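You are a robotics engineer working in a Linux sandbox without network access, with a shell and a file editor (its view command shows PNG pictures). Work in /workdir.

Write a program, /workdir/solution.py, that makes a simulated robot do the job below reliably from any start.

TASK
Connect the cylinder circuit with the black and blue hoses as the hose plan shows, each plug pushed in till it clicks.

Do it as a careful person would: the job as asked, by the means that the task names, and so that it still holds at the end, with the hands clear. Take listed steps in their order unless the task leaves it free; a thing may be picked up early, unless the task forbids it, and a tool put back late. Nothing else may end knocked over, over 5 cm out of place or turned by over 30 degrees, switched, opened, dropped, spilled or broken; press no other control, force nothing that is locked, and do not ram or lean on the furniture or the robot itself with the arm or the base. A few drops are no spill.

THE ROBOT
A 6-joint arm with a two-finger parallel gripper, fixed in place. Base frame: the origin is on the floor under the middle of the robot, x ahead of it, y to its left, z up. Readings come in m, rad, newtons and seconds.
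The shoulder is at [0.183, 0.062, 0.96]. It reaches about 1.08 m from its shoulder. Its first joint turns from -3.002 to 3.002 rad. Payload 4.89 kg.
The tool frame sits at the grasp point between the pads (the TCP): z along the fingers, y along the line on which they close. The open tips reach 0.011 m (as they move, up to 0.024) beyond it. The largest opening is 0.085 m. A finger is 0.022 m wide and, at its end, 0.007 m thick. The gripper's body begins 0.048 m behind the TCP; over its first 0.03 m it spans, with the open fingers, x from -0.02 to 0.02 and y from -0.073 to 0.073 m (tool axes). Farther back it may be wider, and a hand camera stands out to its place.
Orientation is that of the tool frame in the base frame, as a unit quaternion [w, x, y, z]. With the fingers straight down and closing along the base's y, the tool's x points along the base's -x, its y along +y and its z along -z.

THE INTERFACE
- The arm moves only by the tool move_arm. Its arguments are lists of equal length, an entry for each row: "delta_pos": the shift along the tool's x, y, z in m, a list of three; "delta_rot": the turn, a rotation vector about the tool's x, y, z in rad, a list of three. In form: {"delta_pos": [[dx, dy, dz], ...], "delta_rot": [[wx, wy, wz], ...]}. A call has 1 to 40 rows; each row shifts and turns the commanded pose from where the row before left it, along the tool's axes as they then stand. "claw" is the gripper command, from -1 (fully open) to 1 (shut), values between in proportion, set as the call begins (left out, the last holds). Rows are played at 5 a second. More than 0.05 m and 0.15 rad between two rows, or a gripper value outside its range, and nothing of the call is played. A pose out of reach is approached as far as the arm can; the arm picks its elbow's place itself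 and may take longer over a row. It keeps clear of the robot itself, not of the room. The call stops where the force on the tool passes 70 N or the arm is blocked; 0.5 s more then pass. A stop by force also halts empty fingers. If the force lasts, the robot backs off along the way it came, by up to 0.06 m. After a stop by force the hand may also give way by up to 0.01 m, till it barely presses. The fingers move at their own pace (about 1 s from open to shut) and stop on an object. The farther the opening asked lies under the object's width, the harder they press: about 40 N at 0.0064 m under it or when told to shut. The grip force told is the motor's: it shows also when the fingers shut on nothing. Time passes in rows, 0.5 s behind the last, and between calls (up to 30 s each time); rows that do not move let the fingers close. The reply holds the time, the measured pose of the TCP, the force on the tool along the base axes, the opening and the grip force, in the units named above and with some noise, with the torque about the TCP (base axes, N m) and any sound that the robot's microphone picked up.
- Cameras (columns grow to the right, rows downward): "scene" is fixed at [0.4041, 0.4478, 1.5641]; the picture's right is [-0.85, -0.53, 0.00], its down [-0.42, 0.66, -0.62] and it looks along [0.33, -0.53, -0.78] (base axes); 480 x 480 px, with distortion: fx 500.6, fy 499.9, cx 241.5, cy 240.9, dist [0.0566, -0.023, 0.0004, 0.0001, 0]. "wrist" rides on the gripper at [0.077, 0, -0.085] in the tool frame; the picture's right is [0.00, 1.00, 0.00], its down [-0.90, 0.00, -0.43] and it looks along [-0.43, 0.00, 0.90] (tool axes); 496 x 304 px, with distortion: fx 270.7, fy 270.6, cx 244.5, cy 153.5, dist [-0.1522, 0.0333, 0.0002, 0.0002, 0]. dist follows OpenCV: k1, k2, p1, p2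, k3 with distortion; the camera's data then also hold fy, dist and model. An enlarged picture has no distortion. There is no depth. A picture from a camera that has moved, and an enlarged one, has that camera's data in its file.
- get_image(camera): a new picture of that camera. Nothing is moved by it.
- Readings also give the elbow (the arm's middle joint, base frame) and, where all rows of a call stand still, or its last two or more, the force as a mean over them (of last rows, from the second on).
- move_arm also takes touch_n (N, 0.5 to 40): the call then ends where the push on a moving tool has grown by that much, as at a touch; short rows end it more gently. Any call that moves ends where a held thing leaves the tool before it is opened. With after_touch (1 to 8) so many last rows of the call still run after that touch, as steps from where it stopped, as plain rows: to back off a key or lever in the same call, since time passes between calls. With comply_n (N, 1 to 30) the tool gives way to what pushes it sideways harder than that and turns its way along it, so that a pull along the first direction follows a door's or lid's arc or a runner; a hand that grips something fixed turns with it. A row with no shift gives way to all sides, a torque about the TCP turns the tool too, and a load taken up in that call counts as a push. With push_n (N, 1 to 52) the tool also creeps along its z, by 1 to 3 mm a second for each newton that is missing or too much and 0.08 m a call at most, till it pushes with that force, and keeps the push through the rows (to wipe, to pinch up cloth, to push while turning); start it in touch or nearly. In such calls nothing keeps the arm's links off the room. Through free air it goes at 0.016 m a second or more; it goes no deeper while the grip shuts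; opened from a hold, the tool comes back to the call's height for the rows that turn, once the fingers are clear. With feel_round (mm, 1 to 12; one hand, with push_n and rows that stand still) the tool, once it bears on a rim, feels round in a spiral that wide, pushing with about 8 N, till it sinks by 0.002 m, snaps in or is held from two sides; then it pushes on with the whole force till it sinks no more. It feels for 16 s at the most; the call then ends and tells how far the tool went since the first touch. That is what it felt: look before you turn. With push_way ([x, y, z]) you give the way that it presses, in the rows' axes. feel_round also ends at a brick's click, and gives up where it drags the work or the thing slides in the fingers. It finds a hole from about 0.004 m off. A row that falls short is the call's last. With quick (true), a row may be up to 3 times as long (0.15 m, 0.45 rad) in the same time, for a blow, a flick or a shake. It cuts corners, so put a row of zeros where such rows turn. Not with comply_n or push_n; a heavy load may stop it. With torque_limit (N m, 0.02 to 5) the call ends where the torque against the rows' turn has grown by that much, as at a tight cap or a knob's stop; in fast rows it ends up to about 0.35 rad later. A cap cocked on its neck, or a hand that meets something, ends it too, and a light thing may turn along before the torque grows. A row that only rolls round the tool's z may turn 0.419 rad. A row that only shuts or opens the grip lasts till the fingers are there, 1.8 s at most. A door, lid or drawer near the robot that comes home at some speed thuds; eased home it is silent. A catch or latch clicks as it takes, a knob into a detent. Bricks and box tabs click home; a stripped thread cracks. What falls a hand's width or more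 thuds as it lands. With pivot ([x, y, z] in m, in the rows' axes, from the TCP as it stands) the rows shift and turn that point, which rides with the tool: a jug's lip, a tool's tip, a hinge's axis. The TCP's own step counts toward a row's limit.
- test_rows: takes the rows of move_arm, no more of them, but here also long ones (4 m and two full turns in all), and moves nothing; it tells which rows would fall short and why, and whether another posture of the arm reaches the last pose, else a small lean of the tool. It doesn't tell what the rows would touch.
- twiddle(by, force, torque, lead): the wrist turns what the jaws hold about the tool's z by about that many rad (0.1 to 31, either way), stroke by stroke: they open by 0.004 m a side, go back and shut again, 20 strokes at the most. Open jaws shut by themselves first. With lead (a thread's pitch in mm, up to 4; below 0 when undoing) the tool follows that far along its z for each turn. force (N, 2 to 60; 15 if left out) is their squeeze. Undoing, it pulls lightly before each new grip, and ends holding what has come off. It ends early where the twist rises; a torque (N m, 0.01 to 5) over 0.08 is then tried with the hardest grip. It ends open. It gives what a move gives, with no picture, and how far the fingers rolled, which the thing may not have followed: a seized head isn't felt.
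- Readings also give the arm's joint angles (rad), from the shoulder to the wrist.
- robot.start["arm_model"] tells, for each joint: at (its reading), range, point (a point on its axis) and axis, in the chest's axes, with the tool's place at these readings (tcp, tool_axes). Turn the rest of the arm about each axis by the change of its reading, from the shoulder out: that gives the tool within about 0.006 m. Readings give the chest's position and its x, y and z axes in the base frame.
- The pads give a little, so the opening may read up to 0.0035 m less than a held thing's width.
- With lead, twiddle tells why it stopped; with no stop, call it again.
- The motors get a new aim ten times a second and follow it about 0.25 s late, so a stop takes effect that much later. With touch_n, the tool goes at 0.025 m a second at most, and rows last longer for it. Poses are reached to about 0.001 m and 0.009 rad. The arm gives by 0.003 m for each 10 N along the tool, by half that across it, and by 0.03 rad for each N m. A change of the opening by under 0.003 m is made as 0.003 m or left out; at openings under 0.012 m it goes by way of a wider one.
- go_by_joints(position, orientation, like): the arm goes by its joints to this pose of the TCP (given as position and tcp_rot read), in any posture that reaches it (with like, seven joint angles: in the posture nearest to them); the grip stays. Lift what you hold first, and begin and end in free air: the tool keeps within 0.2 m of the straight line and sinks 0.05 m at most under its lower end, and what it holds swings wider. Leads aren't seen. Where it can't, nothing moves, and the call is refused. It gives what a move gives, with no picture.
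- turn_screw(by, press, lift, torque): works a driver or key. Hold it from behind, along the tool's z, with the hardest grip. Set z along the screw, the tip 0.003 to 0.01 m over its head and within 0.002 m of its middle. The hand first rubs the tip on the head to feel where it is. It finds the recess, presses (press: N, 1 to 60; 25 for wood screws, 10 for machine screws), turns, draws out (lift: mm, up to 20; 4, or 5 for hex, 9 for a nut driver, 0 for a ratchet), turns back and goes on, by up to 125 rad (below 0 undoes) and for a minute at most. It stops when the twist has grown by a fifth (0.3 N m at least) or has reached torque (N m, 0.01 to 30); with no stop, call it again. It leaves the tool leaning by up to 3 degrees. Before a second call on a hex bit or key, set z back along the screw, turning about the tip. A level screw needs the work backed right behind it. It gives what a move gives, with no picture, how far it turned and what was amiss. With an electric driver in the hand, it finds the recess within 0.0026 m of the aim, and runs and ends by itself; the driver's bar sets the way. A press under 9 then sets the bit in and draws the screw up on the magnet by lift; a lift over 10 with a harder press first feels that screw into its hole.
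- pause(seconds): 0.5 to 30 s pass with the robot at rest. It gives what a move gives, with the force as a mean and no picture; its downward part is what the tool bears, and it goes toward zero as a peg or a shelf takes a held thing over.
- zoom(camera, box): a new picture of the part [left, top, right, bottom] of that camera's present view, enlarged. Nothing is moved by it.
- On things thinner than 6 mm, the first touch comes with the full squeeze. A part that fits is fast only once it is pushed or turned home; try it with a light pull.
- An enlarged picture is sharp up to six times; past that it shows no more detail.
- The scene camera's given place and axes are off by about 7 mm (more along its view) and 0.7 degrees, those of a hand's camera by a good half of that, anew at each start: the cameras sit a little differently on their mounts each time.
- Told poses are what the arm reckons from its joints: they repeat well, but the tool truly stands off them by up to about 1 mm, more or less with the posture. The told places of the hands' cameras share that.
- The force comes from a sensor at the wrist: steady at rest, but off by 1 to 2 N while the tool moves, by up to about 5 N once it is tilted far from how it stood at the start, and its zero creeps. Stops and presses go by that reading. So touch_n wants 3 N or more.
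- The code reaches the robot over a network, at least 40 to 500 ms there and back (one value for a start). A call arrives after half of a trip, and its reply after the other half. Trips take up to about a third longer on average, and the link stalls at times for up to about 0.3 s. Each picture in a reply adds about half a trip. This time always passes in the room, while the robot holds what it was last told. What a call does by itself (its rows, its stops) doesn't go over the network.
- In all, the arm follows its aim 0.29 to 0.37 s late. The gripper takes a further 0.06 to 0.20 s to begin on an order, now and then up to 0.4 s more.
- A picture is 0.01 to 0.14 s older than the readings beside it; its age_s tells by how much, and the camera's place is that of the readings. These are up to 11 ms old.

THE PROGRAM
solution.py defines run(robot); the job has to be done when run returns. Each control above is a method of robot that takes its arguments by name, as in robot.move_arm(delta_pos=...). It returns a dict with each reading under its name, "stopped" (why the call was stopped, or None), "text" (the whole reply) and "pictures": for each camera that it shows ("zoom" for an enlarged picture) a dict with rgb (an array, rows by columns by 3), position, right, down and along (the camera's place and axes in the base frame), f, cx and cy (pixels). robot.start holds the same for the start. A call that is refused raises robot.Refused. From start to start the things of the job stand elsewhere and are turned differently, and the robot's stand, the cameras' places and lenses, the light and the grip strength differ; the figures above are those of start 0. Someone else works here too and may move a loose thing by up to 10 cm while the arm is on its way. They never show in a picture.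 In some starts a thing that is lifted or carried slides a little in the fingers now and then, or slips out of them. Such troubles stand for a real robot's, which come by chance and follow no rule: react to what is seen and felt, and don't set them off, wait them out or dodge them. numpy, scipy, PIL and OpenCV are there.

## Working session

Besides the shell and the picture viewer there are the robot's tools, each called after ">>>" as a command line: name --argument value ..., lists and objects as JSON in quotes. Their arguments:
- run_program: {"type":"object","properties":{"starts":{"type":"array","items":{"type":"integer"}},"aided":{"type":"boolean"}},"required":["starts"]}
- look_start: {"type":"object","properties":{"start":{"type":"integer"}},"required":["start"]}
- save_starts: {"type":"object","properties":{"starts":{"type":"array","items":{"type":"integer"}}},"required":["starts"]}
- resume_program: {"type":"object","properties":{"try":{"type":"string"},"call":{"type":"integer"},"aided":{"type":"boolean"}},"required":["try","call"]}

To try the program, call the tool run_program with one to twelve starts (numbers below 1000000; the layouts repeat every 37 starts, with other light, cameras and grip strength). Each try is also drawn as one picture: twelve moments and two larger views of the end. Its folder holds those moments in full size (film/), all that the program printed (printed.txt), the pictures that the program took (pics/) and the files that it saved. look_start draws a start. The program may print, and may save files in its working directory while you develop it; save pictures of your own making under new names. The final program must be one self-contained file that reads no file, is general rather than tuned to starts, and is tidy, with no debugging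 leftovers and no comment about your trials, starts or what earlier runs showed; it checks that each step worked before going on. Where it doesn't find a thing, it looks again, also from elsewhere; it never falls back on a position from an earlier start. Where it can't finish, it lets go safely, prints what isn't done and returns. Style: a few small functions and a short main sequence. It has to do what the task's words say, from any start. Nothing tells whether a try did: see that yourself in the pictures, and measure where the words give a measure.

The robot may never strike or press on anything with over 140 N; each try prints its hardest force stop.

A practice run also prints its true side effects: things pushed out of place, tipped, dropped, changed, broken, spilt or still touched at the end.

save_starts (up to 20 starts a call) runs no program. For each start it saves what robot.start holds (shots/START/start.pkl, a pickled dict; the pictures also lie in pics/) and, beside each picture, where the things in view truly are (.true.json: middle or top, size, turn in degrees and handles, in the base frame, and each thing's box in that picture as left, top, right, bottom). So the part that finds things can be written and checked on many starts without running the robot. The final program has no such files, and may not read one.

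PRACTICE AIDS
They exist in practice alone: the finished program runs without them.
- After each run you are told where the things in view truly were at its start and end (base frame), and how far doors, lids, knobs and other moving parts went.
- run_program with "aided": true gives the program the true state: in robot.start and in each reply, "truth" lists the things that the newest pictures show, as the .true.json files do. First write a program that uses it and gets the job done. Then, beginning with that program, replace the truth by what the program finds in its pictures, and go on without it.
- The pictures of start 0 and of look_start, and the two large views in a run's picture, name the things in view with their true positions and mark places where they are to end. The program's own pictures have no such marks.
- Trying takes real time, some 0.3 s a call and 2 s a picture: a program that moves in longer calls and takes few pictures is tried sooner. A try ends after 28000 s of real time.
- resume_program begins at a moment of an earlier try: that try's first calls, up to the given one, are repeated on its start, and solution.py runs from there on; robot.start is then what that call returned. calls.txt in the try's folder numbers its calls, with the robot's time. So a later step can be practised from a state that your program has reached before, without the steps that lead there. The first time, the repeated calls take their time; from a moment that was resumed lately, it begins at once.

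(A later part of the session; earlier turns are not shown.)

View /workdir/pics/a.png

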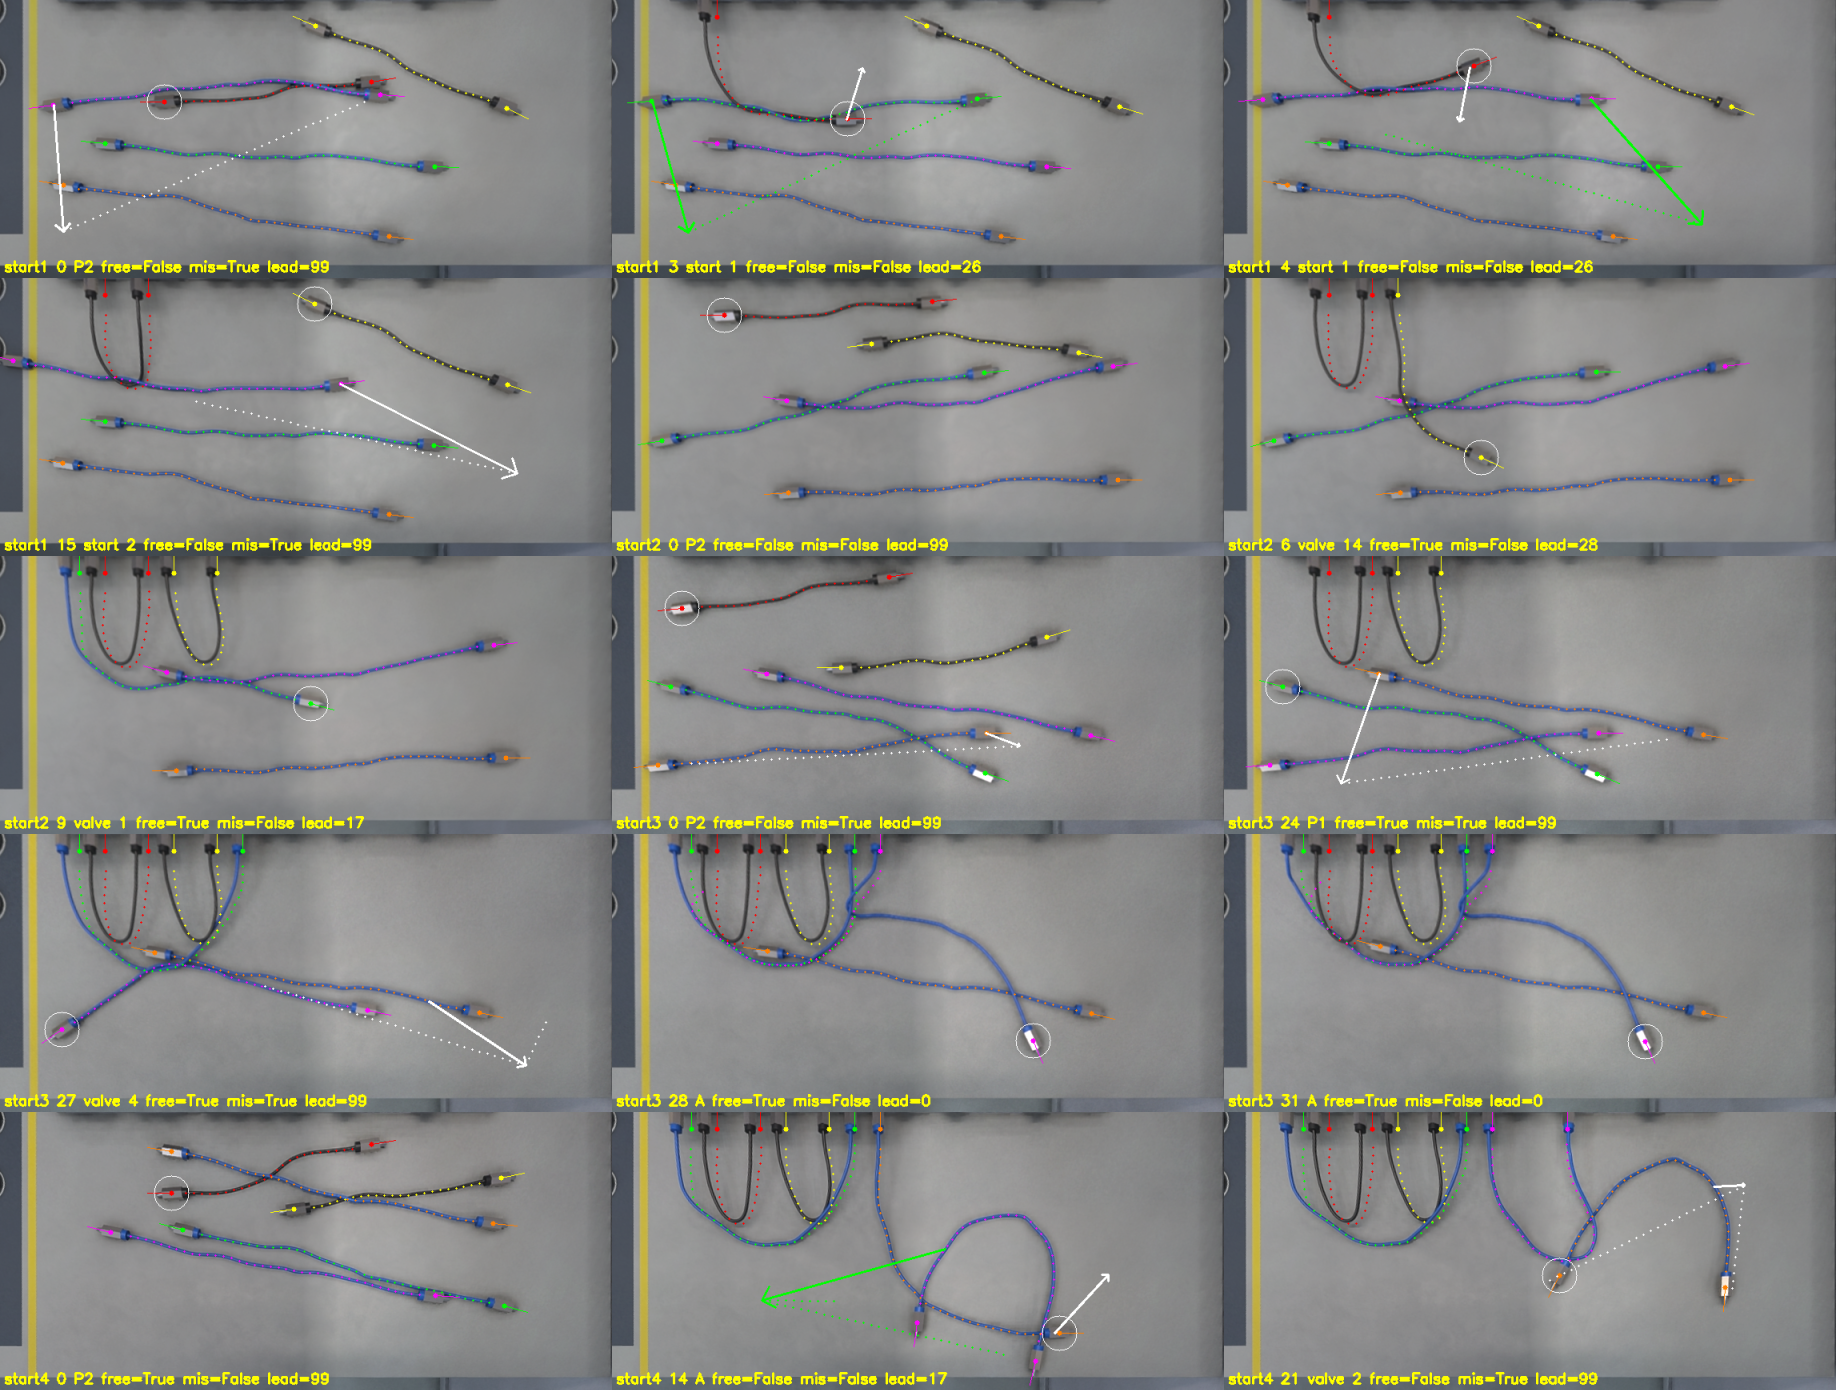

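```bash
cd /workdir; ls; ls dev; cat build.sh; wc -l dev/main.py; cat dev/main.py | sed -n 1,420p
```

```text
__pycache__
build.sh
dev
mont.py
pics
runs
shots
solution.py
start0
brief.py
cache.py
core.py
data.py
debug.py
e1.py
e2.py
e3.py
e4.py
e5.py
e6.py
e7.py
ed.py
exp.py
fit2.py
fitw.py
lib0.py
main.py
main_v1.py
main_v2.py
off.py
plan_test.py
see.py
story.py
t1.py
t10.py
t11.py
t12.py
t13.py
t14.py
t15.py
t16.py
t17.py
t18.py
t2.py
t3.py
t4.py
t5.py
t6.py
t7.py
t8.py
t9.py
x0.py
x1.py
x2.py
x3.py
cd /workdir; cat dev/main.py dev/debug.py $1 > solution.py; python3 -m py_compile solution.py
812 dev/main.py
"""Connects the cylinder circuit with the black and blue hoses as the hose plan shows.

Places on the table are complex numbers in the rail's frame: the origin lies under port P1,
the real axis points into the ports and the imaginary axis to their left. A direction is a
complex number of length 1. Lengths are in m.
"""
from collections import namedtuple
from itertools import combinations

import cv2
import numpy as np
from scipy import ndimage as ndi
from scipy.optimize import least_squares
from scipy.spatial.transform import Rotation

PLAN = [("black", "P2", "start 1"), ("black", "start 2", "valve 14"), ("blue", "P1", "valve 1"),
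        ("blue", "valve 4", "A"), ("blue", "valve 2", "B")]
PORTS = {"P1": 0j, "P2": -0.032j, "start 1": -0.086j, "start 2": -0.118j, "valve 14": -0.172j,
         "valve 1": -0.204j, "valve 4": -0.236j, "valve 2": -0.268j, "A": -0.330j, "B": -0.430j}
PORT_HEIGHT = 0.0388
BENCH = (-0.32 - 0.665j, 0.012 + 0.1j)      # corners of the table top in front of the rail; a wall is on its right
HOSE_LENGTH = {"black": 0.220, "blue": 0.370}
LOOP_DEPTH = {"black": 0.140, "blue": 0.185}        # how far a connected hose reaches out from the rail
HOSE_RADIUS, LOOP_RADIUS = 0.0025, 0.007    # a loop counts as thick, as it stands up
PLUG_HALF, PLUG_AXIS, STEM = 0.020, 0.0065, 0.010   # half length, height of the axis, stem length
COLLAR = 0.017                              # from a plug's middle back to its coloured collar
SHOULDER = -0.0118                          # where the collar is seen to end, from a plug's middle
GRIP_BACK = 0.025                           # from a plug's middle to the pads' middle, on its collar
SEATED_SPAN = 0.0270                        # from the collar of a seated plug to the port's ring
TIP_REACH, FINGER_HALF, OPENING, WIDE_OPEN = 0.024, 0.011, 0.021, 0.085
CARRY_HEIGHT = 0.06
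CAMERA_AT, CAMERA_ALONG = np.array([0.077, 0, -0.085]), np.array([-0.43, 0, 0.903])
FIRST_JOINT = np.array([0.06, 0, 0.96])
TRACE_STEP, DEPTHS = 0.005, np.arange(-0.03, 0.02, 0.0002)
UP = np.array([0, 0, 1.0])

End = namedtuple("End", "spot way score port", defaults=[None])
Hose = namedtuple("Hose", "colour first last path cost")
Pinch = namedtuple("Pinch", "spot way sense behind ahead drawback")


# ---------------------------------------------------------------- arm and camera

def rotation(vector):
    return Rotation.from_rotvec(vector).as_matrix()


def tool_axes(yaw, lean):
    """Fingers down, camera behind them as seen along yaw, the hand leaning back by lean."""
    return rotation([0, 0, yaw]) @ rotation([0, -lean, 0]) @ np.diag([-1.0, 1, -1])


class View:
    """A picture of the hand camera; mount corrects the camera's told axes and place."""

    def __init__(self, picture, mount):
        self.rgb = picture["rgb"]
        self.told = (np.array(picture["position"]),
                     np.column_stack([picture[k] for k in ("right", "down", "along")]))
        self.focal, self.centre = picture["f"], np.array([picture["cx"], picture["cy"]])
        self.remount(mount)

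    def remount(self, mount):
        self.at = self.told[0] + self.told[1] @ mount[3:]
        self.axes = self.told[1] @ rotation(mount[:3])

    def pixels(self, points):
        seen = (points - self.at) @ self.axes
        return seen[..., :2] / np.maximum(seen[..., 2:], 1e-3) * self.focal + self.centre

    def on_level(self, pixels, z):
        rays = np.c_[(pixels - self.centre) / self.focal, np.ones(len(pixels))] @ self.axes.T
        return self.at + rays * (z - self.at[2]) / rays[:, 2:]


class Arm:
    def __init__(self, robot):
        self.robot, self.mount, self.heard_pop = robot, np.zeros(6), False
        self.note(robot.start)
        self.yaw, self.lean = self.posture

    def note(self, reply):
        self.at, self.gap = np.array(reply["position"]), reply["finger_gap"]
        self.axes = Rotation.from_quat(np.roll(reply["tcp_rot"], -1)).as_matrix()
        self.force = np.array(reply.get("mean force", reply["ft_force"]))
        self.heard_pop |= "pop" in reply["text"]
        wound = reply["joint angles"][0] - reply["joint angles"][-1]
        yaw = wound + np.angle(complex(self.axes[1, 1], -self.axes[0, 1]) / np.exp(1j * wound))
        self.posture = np.array([yaw, -np.arcsin(self.axes[2, 0])])
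        return reply

    def rows(self, goal, step):
        change = [self.yaw, self.lean] - self.posture
        count = 1 + int(max(np.linalg.norm(goal - self.at) / step, np.linalg.norm(change) / 0.13))
        axes, shifts, turns = self.axes, [], []
        for share in np.arange(1, count + 1) / count:
            after = tool_axes(*self.posture + share * change)
            shifts.append((axes.T @ (goal - self.at) / count).tolist())
            turns.append(Rotation.from_matrix(axes.T @ after).as_rotvec().tolist())
            axes = after
        return shifts, turns

    def play(self, shifts, turns, **options):
        """Plays the rows and lets the arm settle; the reply is that of the last call."""
        shifts, turns = shifts + [[0, 0, 0]] * 2, turns + [[0, 0, 0]] * 2
        for i in range(0, len(shifts), 40):
            reply = self.note(self.robot.move_arm(delta_pos=shifts[i:i + 40], delta_rot=turns[i:i + 40], **options))
            if reply["stopped"]:
                break
        return reply

    def go(self, goal, yaw=None, lean=None, step=0.04, gap=None, **options):
        """Moves in a straight line; true if nothing stopped the arm."""
        self.yaw, self.lean = self.yaw if yaw is None else yaw, self.lean if lean is None else lean
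        if gap is not None:
            options["claw"] = 1 - 2 * gap / WIDE_OPEN
        return not self.play(*self.rows(goal, step), **options)["stopped"]

    def nudge(self, shift):
        """Shifts the commanded pose, so that a load already borne stays on."""
        count = 1 + int(np.linalg.norm(shift) / 0.002)
        return self.play([(self.axes.T @ shift / count).tolist()] * count, [[0, 0, 0]] * count)

    def grip(self, gap):
        self.note(self.robot.move_arm(delta_pos=[[0, 0, 0]], delta_rot=[[0, 0, 0]], claw=1 - 2 * gap / WIDE_OPEN))

    def look(self, *box):
        return View(self.robot.zoom(camera="wrist", box=list(box))["pictures"]["zoom"], self.mount)

    def face(self, target, distance, yaw, lean):
        """Brings the target to the middle of the picture."""
        return self.go(target - tool_axes(yaw, lean) @ (CAMERA_AT + CAMERA_ALONG * distance), yaw, lean, gap=WIDE_OPEN)


def in_reach(point, yaw, lean, wall):
    """Whether the arm takes this pose with a bent elbow, its last joint in range and left of y = wall."""
    axes = tool_axes(yaw, lean)
    wrist = point - 0.242 * axes[:, 2] - FIRST_JOINT
    swing = np.arctan2(wrist[1], wrist[0]) - np.arcsin(min(1, 0.134 / np.hypot(*wrist[:2])))
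    across = np.array([-np.sin(swing), np.cos(swing), 0])
    link = np.cross(axes[:, 2], across)
    forearm = wrist - 0.134 * across - 0.1 * link / np.linalg.norm(link)
    rightmost = min(forearm[1] - 0.065, (point + axes @ CAMERA_AT)[1] - 0.03, point[1] - 0.08)
    return np.linalg.norm(forearm) < 0.803 and abs(swing - yaw) < 2.85 and rightmost > wall


# ---------------------------------------------------------------- the rail

class Rail:
    def __init__(self, pose):
        self.origin, self.table, self.yaw = complex(*pose[:2]), pose[2] - PORT_HEIGHT, pose[3]

    def point(self, spot, height):
        flat = self.origin + np.exp(1j * self.yaw) * np.asarray(spot)
        return np.stack(np.broadcast_arrays(flat.real, flat.imag, self.table + height), -1)

    def spot(self, point):
        return (complex(*point[:2]) - self.origin) / np.exp(1j * self.yaw)

    def vector(self, shift):
        return self.point(shift, 0) - self.point(0, 0)

    def ports(self):
        return self.point(list(PORTS.values()), PORT_HEIGHT)


def port_holes(view):
    """Pixels of the holes that blue rings enclose."""
    red, _, blue = np.moveaxis(view.rgb.astype(float), -1, 0)
    ring = blue - red > 0.3 * (blue + red + 30)
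    labels, count = ndi.label(ndi.binary_fill_holes(ring) & ~ring)
    holes = [np.argwhere(labels == i) for i in range(1, count + 1)]
    return np.reshape([hole.mean(0)[::-1] for hole in holes if len(hole) >= 4], (-1, 2))


def match_rail(holes):
    """The rail pose (x, y, yaw) whose ports fit most of these holes, and about how many."""
    ports, best = np.array(list(PORTS.values())), (0, None)
    for a, b in combinations(sorted(holes, key=lambda hole: -hole.imag), 2):
        for p, q in combinations(ports, 2):
            if abs(p - q) > 0.08 and abs(abs(a - b) - abs(p - q)) < 0.012:
                yaw = np.angle((a - b) / (p - q))
                origin = (a + b - np.exp(1j * yaw) * (p + q)) / 2
                miss = abs(origin + np.exp(1j * yaw) * ports[:, None] - holes).min(1)
                score = (1 - (miss / 0.012) ** 2).clip(0).sum()
                if score > best[0]:
                    best = score, (origin.real, origin.imag, yaw)
    return best


def fit_rail(views, pose):
    """Fits the camera's mount and the rail's pose to the port holes in all views."""
    sights = []
    for view in views:
        for hole in port_holes(view):
            miss = np.linalg.norm(view.pixels(Rail(pose).ports()) - hole, axis=1) / view.focal
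            if miss.min() < 0.065:
                sights.append((view, miss.argmin(), hole))

    def misfit(x):
        for view in views:
            view.remount(x[:6])
        ports = Rail(x[6:]).ports()
        off = [(view.pixels(ports[i]) - hole) / view.focal / 0.001 for view, i, hole in sights]
        return np.r_[np.ravel(off), x[:3] / 0.007, x[3:6] / 0.004]

    fit = least_squares(misfit, np.r_[np.zeros(6), pose], loss="soft_l1")
    if len(sights) >= 10 and np.median(abs(fit.fun)) < 1:
        return fit.x[:6], Rail(fit.x[6:])


def find_rail(arm):
    """Finds the row of ports, then measures it and the camera's mount from close by."""
    for x, y, z in ((0.85, -0.08, 0.78), (0.8, -0.2, 0.78), (0.8, 0.1, 0.78), (0.95, -0.08, 0.78)):
        arm.face(np.array([x, y, z - 0.02]), 0.45, 0, 0.4)
        views = [arm.look(left, 76, left + 210, 205) for left in (50, 236)]
        holes = np.vstack([view.on_level(port_holes(view), z) for view in views]) @ [1, 1j, 0]
        score, guess = match_rail(holes)
        if score < 6.5:
            continue
        pose, views = np.insert(guess, 2, z), []
        for spot, distance, yaw, lean in ((-0.06j, 0.2, 0.6, 0.45), (-0.2j, 0.3, 0, 0.1),
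                                          (-0.2j, 0.19, 0, 0.65), (-0.36j, 0.2, -0.6, 0.45)):
            arm.face(Rail(pose).point(spot, PORT_HEIGHT), distance, pose[3] + yaw, lean)
            views.append(arm.look(124, 76, 372, 228))
        fitted = fit_rail(views, pose)
        if fitted:
            arm.mount, rail = fitted
            return rail


# ---------------------------------------------------------------- hoses and plugs in pictures

def patch(back, front, inner, outer):
    """Points of two strips that mirror each other about a plug's axis; the bounds are in mm."""
    u, v = np.meshgrid(np.arange(back, front + 0.1), np.arange(inner, outer + 0.1))
    return np.unique(np.r_[u + 1j * v, u - 1j * v]) / 1000


PLUG_TINT = [(patch(-20, -15, 3, 5), 1.16), (patch(-34, -22, 0, 1), 0.24),
             (patch(-32, -24, 4, 7), -0.5), (patch(-12, -2, 0, 4), -0.38)]
PLUG_EDGES = [(patch(12, 19, 0, 2), 0.65), (patch(-12, 9, 5, 8), 0.16),
              (patch(23, 29, 0, 4), -0.16), (patch(-12, -2, 0, 4), -0.22)]


def stencil(shapes, scale):
    """The weighted patches as a filter about the collar, turned and scaled to a map's cells."""
    spots = np.concatenate([(shape + COLLAR) * scale for shape, _ in shapes])
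    weights = np.concatenate([np.full(len(shape), weight / len(shape)) for shape, weight in shapes])
    return np.histogram2d(spots.imag, spots.real, [np.arange(-47.5, 48)] * 2, weights=weights)[0]


def mosaic(views, points):
    """The colours at a grid of points, as shares of the colour that prevails."""
    total, weight = np.zeros(points.shape), 1e-6
    for view in views:
        pixels = view.pixels(points).astype(np.float32)
        inset = np.minimum(pixels, np.array(view.rgb.shape[1::-1]) - 1 - pixels).min(-1).clip(0, 30)
        if inset.any():
            rgb = cv2.remap(view.rgb, pixels, None, cv2.INTER_LINEAR) + 3.0
            total += rgb / np.median(rgb[inset > 0], axis=0) * inset[..., None]
            weight += inset[..., None]
    return np.where(weight > 1, total / weight, 1).astype(np.float32)


class Map:
    """A part of the bench as seen from above, made of views from one camera place."""

    def __init__(self, views, rail, corner, far_corner, cell, level=PLUG_AXIS):
        self.corner, self.cell = corner, cell
        self.eye, self.eye_height = rail.spot(views[0].at), views[0].at[2] - rail.table
        size = (far_corner - corner) / cell
        self.spots = corner + cell * (np.arange(size.real) + 1j * np.arange(size.imag)[:, None])
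        rgb = mosaic(views, rail.point(self.spots, level))
        bright = (rgb.max(-1) * 100).clip(1, 255)
        dark = np.log(cv2.medianBlur(bright.astype(np.uint8), int(0.02 / cell) * 2 + 1) / bright)
        self.tint = {colour: (tint / np.clip(np.quantile(tint, 0.997), 0.6, 1.4)).clip(-0.3, 1.2)
                     for colour, tint in (("black", dark), ("blue", np.log(rgb[..., 2] / rgb[..., 0])))}
        self.edges = (ndi.gaussian_gradient_magnitude(dark, 0.0007 / cell) * 0.02 / cell).clip(0, 1)

    def read(self, layer, spots):
        at = (spots - self.corner) / self.cell
        return ndi.map_coordinates(layer, [at.imag, at.real], order=1)

    def likeness(self, colour, spots, ways):
        """How much like a plug it looks: a coloured collar between a hose and a bare metal body."""
        return sum(weight * self.read(layer, spots[..., None] + ways[..., None] * shape).mean(-1)
                   for layer, shapes in ((self.tint[colour], PLUG_TINT), (self.edges, PLUG_EDGES))
                   for shape, weight in shapes)

    def fit_plug(self, colour, guess, reach, swing):
        du, dv, turn = (a.ravel() for a in np.meshgrid(*[np.linspace(-1, 1, 5)] * 3))
        for shrink in (1, 0.4, 0.16):
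            ways = guess.way * np.exp(1j * shrink * swing * turn)
            spots = guess.spot + shrink * reach * (du + 1j * dv) + COLLAR * (ways - guess.way)
            scores = self.likeness(colour, spots, ways)
            guess = End(spots[scores.argmax()], ways[scores.argmax()], scores.max())
        return guess

    def along(self, colour, plug):
        """The tint along a plug's flanks, at the distances DEPTHS ahead of its middle."""
        strip = DEPTHS[:, None] + np.array([-0.0045j, -0.0035j, 0.0035j, 0.0045j])
        return self.read(self.tint[colour], plug.spot + plug.way * strip).mean(1)

    def shoulder(self, colour, plug):
        """How far ahead of a plug's middle its collar ends."""
        fall = ndi.gaussian_filter1d(self.along(colour, plug), 3, order=1)
        return DEPTHS[np.argmin(fall + (abs(DEPTHS - SHOULDER) > 0.007))]

    def plugs(self, colour):
        ways = np.exp(1j * np.radians(np.arange(0, 360, 10)))
        scores = np.array([cv2.filter2D(self.tint[colour], -1, stencil(PLUG_TINT, way / self.cell))
                           + cv2.filter2D(self.edges, -1, stencil(PLUG_EDGES, way / self.cell)) for way in ways])
        best, way = scores.max(0), ways[scores.argmax(0)]
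        peaks = (best == ndi.maximum_filter(best, int(0.015 / self.cell))) & (best > 1.1)
        plugs = [self.fit_plug(colour, End(spot + COLLAR * way, way, 0), 0.002, 0.15)
                 for spot, way in zip(self.spots[peaks], way[peaks])]
        return sorted((plug for plug in plugs if plug.score > 1.25), key=lambda plug: -plug.score)

    def trace(self, colour, first, lasts):
        """Follows a hose for its length from one end; gives the best way to each of the other ends.

        None among these stands for wherever the hose itself leads.
        """
        own, other = (self.tint[c] for c in sorted(self.tint, key=lambda c: c != colour))
        hose = np.maximum((ndi.gaussian_filter(own, 0.001 / self.cell) - 0.25) / 0.45, 0.5 * (other > 0.5)).clip(0, 1)
        turns, length = np.array([0, 0.07, -0.07, 0.16, -0.16, 0.3, -0.3, 0.55, -0.55]), HOSE_LENGTH[colour]
        spots = first.spot - first.way * (PLUG_HALF + np.linspace(-0.003j, 0.003j, 5))
        ways, costs, history, best = np.full(5, -first.way), np.zeros(5), [], {}
        for run in np.arange(TRACE_STEP, length + 0.016, TRACE_STEP):
            ways = (ways[:, None] * np.exp(1j * turns)).ravel()
            spots = np.repeat(spots, len(turns)) + TRACE_STEP * ways
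            to_port = min(run if first.port else 1, length - run if lasts[0] and lasts[0].port else 1)
            height = (PORT_HEIGHT - PLUG_AXIS) * np.exp(-(to_port / 0.11) ** 2)
            shown = self.eye + (spots - self.eye) * self.eye_height / (self.eye_height - height)
            costs = (costs[:, None] + 8 * turns ** 2).ravel() + 1 - self.read(hose, shown)
            order = np.argsort(costs)
            bins = np.round(spots[order] / 0.002) + 1e3 * (1 + 1j) * np.round(np.angle(ways[order]) / 0.12)
            keep = order[np.sort(np.unique(bins, return_index=True)[1])[:700]]
            spots, ways, costs = spots[keep], ways[keep], costs[keep]
            history.append((spots, keep // len(turns)))
            for key in lasts if run > length - 0.016 else ():
                last = key or End(spots[0] + ways[0] * PLUG_HALF, ways[0], 0.0)
                total = (costs + abs(spots - last.spot + last.way * PLUG_HALF) ** 2 / 0.004 ** 2
                         + 8 * np.angle(ways / last.way) ** 2 + ((run - length) / 0.008) ** 2)
                if key not in best or total.min() < best[key].cost:
                    best[key] = Hose(colour, first, last, walk_back(history, total.argmin()), total.min())
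        return list(best.values())


def walk_back(history, i):
    path = []
    for spots, parents in history[::-1]:
        path.append(spots[i])
        i = parents[i]
    return np.array(path[::-1])


def seated(port):
    return End(PORTS[port] - PLUG_HALF + STEM, 1 + 0j, 2.0, port)


def overlap(hose, other):
    """The cost of two paths that run along the same stretch of hose."""
    return 0.4 * (abs(hose.path[:, None] - other.path).min(1) < 0.0035).sum()


def rated(hose, loops):
    """A path costs more along a loop; a plugged hose that can't be followed may end at any plain plug."""
    cost = hose.cost + sum(overlap(hose, loop) for loop in loops)
    if hose.first.port and hose.last.score > 1.6 and abs(hose.last.spot - hose.first.spot) < HOSE_LENGTH[hose.colour]:
        cost = min(cost, 20)
    return hose._replace(cost=cost)


def readings(options, anchors, loose):
    """Each set of these paths that can be true together: its merit, where the anchored hoses end, the set."""
    for count in range(len(anchors) + loose + 1):
        for hoses in combinations(options, count):
            ends = [end for hose in hoses for end in hose[1:3]]
            if (sum(not hose.first.port for hose in hoses) <= loose
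                    and all(abs(a.spot - b.spot) > 0.011 for a, b in combinations(ends, 2))):
                merit = (sum(15 - hose.cost for hose in hoses) + 4 * sum(end.score for end in ends)
                         - sum(overlap(*pair) for pair in combinations(hoses, 2)))
                yield merit, [next((h.last for h in hoses if h.first == end), end) for end in anchors], list(hoses)


def find_hoses(table, colour, filled):
    """The hoses of one colour, and by how much that reading beats one with other partners."""
    links = [[seated(port) for port in link[1:] if port in filled] for link in PLAN if link[0] == colour]
    anchors, loose = [link[0] for link in links if len(link) == 1], links.count([])
    loops = [table.trace(colour, link[0], link[1:])[0] for link in links if len(link) == 2]
    plugs = [plug for plug in table.plugs(colour) if all(abs(plug.spot - PORTS[port]) > 0.035 for port in filled)][:9]
    paths = [rated(hose, loops) for first in anchors + (plugs if loose else [])
             for hose in table.trace(colour, first, [None] + plugs)]
    options = {frozenset(hose[1:3]): hose for hose in sorted(paths, key=lambda hose: -hose.cost) if hose.cost < 25}
    possible = list(readings(options.values(), anchors, loose))
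    merit, partners, hoses = max(possible, key=lambda reading: reading[0])
    rivals = [other for other, ends, _ in possible if any(
        abs(end.spot - partner.spot) > 0.02 or (end.score and end != partner) for end, partner in zip(ends, partners))]
    return loops + hoses, merit - max(rivals, default=-np.inf)


def overview(arm, rail, filled, tries):
    """All hoses and how sure their pairing is; each further try looks from another place."""
    yaw, lean = rail.yaw, -0.05
    eye = rail.point(-0.29 - 0.3j + 0.04j * np.sin(2.4 * tries), 0.52 + 0.015 * (tries % 3))
    arm.go(eye - tool_axes(yaw, lean) @ CAMERA_AT, yaw, lean, gap=WIDE_OPEN)
    views = [arm.look(left, top, left + 230, top + 141) for left in (25, 235) for top in (0, 95)]
    table = Map(views, rail, BENCH[0] - 0.015, BENCH[1], 0.001)
    found = [find_hoses(table, colour, filled) for colour in HOSE_LENGTH]
    return [hose for hoses, _ in found for hose in hoses], min(lead for _, lead in found)


def plug_play(row, colour, port):
    """How far a port's plug stands out of its seat, from its collar to the port's ring; None if it has none."""
    plug = seated(port)
    front = row.shoulder(colour, plug)
    ring = DEPTHS[np.argmax(ndi.gaussian_filter1d(row.along("blue", plug), 6) - 2 * (DEPTHS < STEM - 0.002))]
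    if row.along(colour, plug)[abs(DEPTHS - front + 0.0035) < 0.002].mean() > 0.25:
```

```bash
cd /workdir; cat dev/debug.py; echo ------; cat dev/brief.py; echo ------; cat dev/plan_test.py; echo -----; cat dev/off.py; echo ----; cat dev/story.py; echo; cat dev/ed.py
```

```text
# ================= development wrapper
import pickle as _pk, sys as _sys, time as _time, traceback as _tb
np.set_printoptions(precision=4,suppress=True,linewidth=200)
_L=open('log.txt','w'); _S=dict(n=0,truth=None,data=[],views=[],calls=0,depth=0)
def _log(*a): print(*a,file=_L,flush=True)
def _fmt(x):
    if isinstance(x,End): return f"End({x.spot*1000:.1f},{np.degrees(np.angle(x.way)):.0f}deg,{x.score:.2f},{x.port})"
    if isinstance(x,Hose): return f"Hose({x.colour},{_fmt(x.first)},{_fmt(x.last)},{x.cost:.1f})"
    if isinstance(x,(list,tuple)): return '['+', '.join(_fmt(y) for y in x)+']'
    if isinstance(x,dict): return '{'+', '.join(f'{k}: {v*1000:.1f}' for k,v in x.items())+'}'
    if isinstance(x,(float,np.floating)): return f"{x:.4f}"
    if isinstance(x,complex): return f"{x:.4f}"
    if isinstance(x,Rail): return f"Rail({x.origin:.4f},{x.table:.4f},{x.yaw:.4f})"
    if isinstance(x,(Arm,View,Map,set,np.random.Generator)) or (isinstance(x,np.ndarray) and x.size>3): return '.'
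    return str(x)
class _Robot:
    def __init__(s,r): s.r=r; s.start=r.start; s.Refused=r.Refused
    def __getattr__(s,name):
        def call(**kw):
            r=getattr(s.r,name)(**kw); _S['calls']+=1
            if r.get('truth') is not None: _S['truth']=r['truth']
            if 'position' in r:
                extra=' | '.join(l for l in r['text'].split('\n') if not l.startswith(('time_s','position','tcp_rot','ft_','wrist_','finger_','grasp_','joint','elbow','chest','mean force')))
                _log(f"    #{_S['calls']} t={r['time_s']} p={r['position']} F={r.get('mean force',r['ft_force'])} gap={r['finger_gap']} g={r['grasp_force']} {extra[:110]}")
            for p in r.get('pictures',{}).values():
                p=dict(p); p['png']=cv2.imencode('.png',p.pop('rgb'))[1]; p['truth']=_S['truth']; p['call']=_S['calls']; _S['views'].append(p)
            return r
        return call
def _wrap(name):
    f=globals()[name]
    def g(*a,**k):
        n=len(_S['views']); c=_S['calls']; rec=dict(fn=name,call=c,filled=next((set(x) for x in a if isinstance(x,set)),None))
        _log('>',name,f'@{c}',' '.join(_fmt(x) for x in a if not isinstance(x,list)))
        t=_time.process_time(); out=f(*a,**k)
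        if name=='overview':
            for h in out[0]: _log('   ',_fmt(h))
            _log('<',name,_fmt(out[1:]),f'cpu {_time.process_time()-t:.1f}')
        else: _log('<',name,_fmt(out))
        arm=next((x for x in a if isinstance(x,Arm)),None); rail=next((x for x in a if isinstance(x,Rail)),None)
        plain=lambda x: (type(x).__name__,[plain(y) for y in x]) if isinstance(x,(End,Hose)) else [plain(y) for y in x] if isinstance(x,(list,tuple)) else None if isinstance(x,(Arm,Rail,View,Map,np.random.Generator)) else set(x) if isinstance(x,set) else x
        rec.update(views=list(range(n,len(_S['views']))),mount=arm and arm.mount,rail=rail and [rail.origin.real,rail.origin.imag,rail.table+PORT_HEIGHT,rail.yaw],args=plain(a),out=plain(out))
        _S['data'].append(rec)
        return out
    globals()[name]=g
for _n in ('find_rail','overview','choose','look_closely','pick','push','measure_plugs','press_home','lay_down','plug_in','let_go','shift_hose','rake','plan_shift','touch_down','put_down','held_pose','free_plug','pinch','carry'):
    if _n in globals(): _wrap(_n)
_run=run
def run(robot):
    try: (globals().get('resume') or _run)(_Robot(robot))
    except Exception: _log(_tb.format_exc()); raise
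    finally: _pk.dump(dict(data=_S['data'],views=_S['views']),open('data.pkl','wb'))
------
"""one line per action of a run"""
import re,sys
CL=[0]; K=[0]
def show(line):
    m=re.search(r'lead=(\S+) .* c([\d.]+), .*True\] L([\d.]+) pick ok (\d+)\S+ g\d+$',line)
    if m and float(m[1].strip(']'))>10 and float(m[3])>1.8 and int(m[4])<24: CL[0]+=1
    else: print(K[0],line.replace('lead=inf] ',''))
    K[0]+=1
for d in sys.argv[1:]:
    K[0]=0
    L=open('/workdir/runs/'+d+'/log.txt').read().split('\n'); print('==',d)
    line=''; fn=[]; peak=0; g=0
    for l in L:
        if l.startswith('> '):
            fn.append(l.split()[1])
            if fn[-1] in('overview','measure_plugs'):
                if line: show(line)
                line=l.split()[2]; 
            if fn[-1]=='push': peak=0; lat=''
            if fn[-1] in('rake','shift_hose','press_home'): line+=' '+fn[-1].upper()
        elif l.startswith('< '):
            n=fn.pop(); v=l.split(' ',2)[2]
            if n=='find_rail': print(v)
            if n=='measure_plugs': line+=' PLAY '+re.sub(r'[^{,]*: ','',v)
            if n=='overview': line+=' lead='+v.split()[0][1:5]
            if n=='choose': line+=' '+re.sub(r'Hose\((\w+),End\([^)]*\),End\(([^)]*),[^,]*\),([\d.]+)\)',r'\1 \2 c\3',v)
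            if n=='look_closely': line+=' L'+(v.split(',')[2] if ',' in v else '-')
            if n=='pick': line+=' pick' if v!='None' else f' NOPICK gap {gap}'
            if n=='push': line+=(' ok' if v=='True' else ' MISS')+f' {peak:.0f}{lat} g{g:.0f}'
        elif l.startswith('    #'):
            m=re.search(r'F=\[(.*?), (.*?), (.*?)\] gap=(\S+) g=(\S+)',l)
            if float(m[5])>10: gap=m[4]; g=float(m[5])
            if fn and fn[-1]=='push' and -float(m[1])>peak: peak=-float(m[1]); lat=f'({float(m[2]):.0f},{float(m[3]):.0f})'
            if 'stopped' in l and fn and fn[-1]!='touch_down': line+=f' [STOP {fn[-1]}: {l.split("stopped")[1][:45]}]'
            if 'leant' in l or 'fell' in l or 'left the' in l or 'slip' in l: line+=' [!! '+l.split('g=')[1][:70]+']'
            if 'heard' in l and 'snap' not in l: line+=' ['+l.split('heard')[1][:20]+']'
        elif 'Traceback' in l or 'Error' in l: line+=' '+l
    show(line); print('   clean:',CL[0]); CL[0]=0
------
from off import *
import time
ims=[]
for d in sys.argv[3:]:
  d,_,sel=d.partition(':'); R=Run('/workdir/runs/'+d)
  for k in sel.split(','):
    rec=R.recs('overview')[int(k)]
    rail=S.Rail(rec['rail']); M=R.map(rec); t=time.time()
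    F=[S.find_hoses(M,c,rec['filled']) for c in('black','blue')]; H=F[0][0]+F[1][0]; t1=time.time()
    sc=S.Scene(rail,rec['filled'],H,np.random.default_rng(0)); w=sc.target and sc.worst_laid(); free=sc.target and sc.lies_free(sc.target)
    im=draw(M,H,f'{d[4:]} {k} {sc.port} free={bool(free)} mis={bool(w)} lead={min(F[0][1],F[1][1],99):.0f}'); hh,ww=im.shape[:2]
    px=lambda z:(int(round(ww-1-(z-M.corner).imag/M.cell)),int(round(hh-1-(z-M.corner).real/M.cell)))
    if sc.target: cv2.circle(im,px(sc.target.last.spot),22,(255,255,255),1)
    for h,c in zip([w] if w else [] if free or not sc.target else [sc.target,sc.blocker()],[(255,255,255),(0,255,0)]):
        sh=h and sc.plan_shift(h,sc.judge_target if h is sc.target else sc.judge_other)
        if sh:
            cv2.arrowedLine(im,px(sh[0][0]),px(sh[1][0]),c,2,tipLength=0.08)
            for z in sh[2].path: cv2.circle(im,px(z),1,c,-1)
    print(round(t1-t,1),round(time.time()-t1,1),end=' | ')
    ims.append(im)
mont(ims,'/workdir/pics/a.png',int(sys.argv[1]),float(sys.argv[2]))
-----
import json,cv2,numpy as np,glob,pickle,sys,importlib
sys.path.insert(0,'/workdir'); sys.path.insert(0,'/workdir/dev')
from mont import mont
import main as S
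np.set_printoptions(precision=4,suppress=True,linewidth=170)
def load(path):
    d=json.load(open(path.replace('.png','.json')))
    d={k:(np.array(v) if isinstance(v,list) else v) for k,v in d.items()}
    d['rgb']=cv2.imread(path)[:,:,::-1].copy(); d['name']=path
    return d
def unplain(x):
    if isinstance(x,tuple) and x[0] in('End','Hose'): return getattr(S,x[0])(*[unplain(y) for y in x[1]])
    if isinstance(x,list): return [unplain(y) for y in x]
    return x
class Run:
    def __init__(s,d):
        s.dir=d; D=pickle.load(open(d+'/data.pkl','rb')); s.data=D['data']; s.pics=D['views']
    def view(s,i,mount):
        p=dict(s.pics[i]); p['rgb']=cv2.imdecode(p['png'],1); return S.View(p,mount)
    def recs(s,fn): return [r for r in s.data if r['fn']==fn]
    def truth(s,i):
        t=s.pics[i]['truth']
        return [] if t is None else t['things'] if isinstance(t,dict) else t
    def map(s,r):
        return fullmap([s.view(i,r['mount']) for i in r['views']],S.Rail(r['rail']),S.BENCH[0]-0.015,S.BENCH[1],0.001)
def draw(M,hoses,text=''):
    im=np.ascontiguousarray(np.rot90((M.rgb*140).clip(0,255).astype(np.uint8))[:,::-1,::-1])
    h,w=im.shape[:2]
    px=lambda z:(int(round(w-1-(z-M.corner).imag/M.cell)),int(round(h-1-(z-M.corner).real/M.cell)))
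    cols=[(0,0,255),(0,255,255),(0,255,0),(255,0,255),(0,128,255)]
    for hs,c in zip(hoses,cols):
        for z in hs.path[::2]: cv2.circle(im,px(z),1,c,-1)
        for e in hs[1:3]: cv2.circle(im,px(e.spot),3,c,-1); cv2.line(im,px(e.spot),px(e.spot+0.03*e.way),c,1)
    cv2.putText(im,text,(5,h-8),0,0.6,(0,255,255),2)
    return im
def fullmap(views,rail,a,b,cell,level=S.PLUG_AXIS):
    M=S.Map(views,rail,a,b,cell,level); M.rgb=S.mosaic(views,rail.point(M.spots,level)); return M
----
from off import *
ims=[]
for d in sys.argv[3:]:
    d,_,sel=d.partition(':')
    R=Run('/workdir/runs/'+d); recs=list(enumerate(R.recs('overview')))
    if sel: recs=eval(f'recs[{sel}]') if ':' in sel else [recs[int(k)] for k in sel.split(',')]
    for k,r in recs:
        out=unplain(r['out']); M=R.map(r); im=draw(M,out[0],f"{d} {k} @{r['call']} n={len(r['filled'])} lead={min(out[1],99):.0f}"); hh,w=im.shape[:2]
        px=lambda z:(int(round(w-1-(z-M.corner).imag/M.cell)),int(round(hh-1-(z-M.corner).real/M.cell)))
        for q in R.data:
            if q['call']==r['call']+5 and q['fn']=='shift_hose':
                a,b=q['args'][2:4]; cv2.arrowedLine(im,px(a[0]),px(b[0]),(255,255,255),1,tipLength=0.08); cv2.line(im,px(b[0]-0.012*b[1]),px(b[0]+0.012*b[1]),(255,255,255),2)
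            if q['call']==r['call']+5 and q['fn']=='look_closely': cv2.circle(im,px(unplain(q['args'][3]).spot),22,(255,255,255),1)
        ims.append(im)
mont(ims,'/workdir/pics/a.png',int(sys.argv[1]),float(sys.argv[2]))

s=open('/workdir/dev/main.py').read()
def rep(a,b):
    global s
    assert s.count(a)==1,(s.count(a),a)
    s=s.replace(a,b)
def between(a,b,new):
    global s
    i=s.index(a); j=s.index(b,i) if b else len(s); s=s[:i]+new+s[j:]
def save(): open('/workdir/dev/main.py','w').write(s)
```

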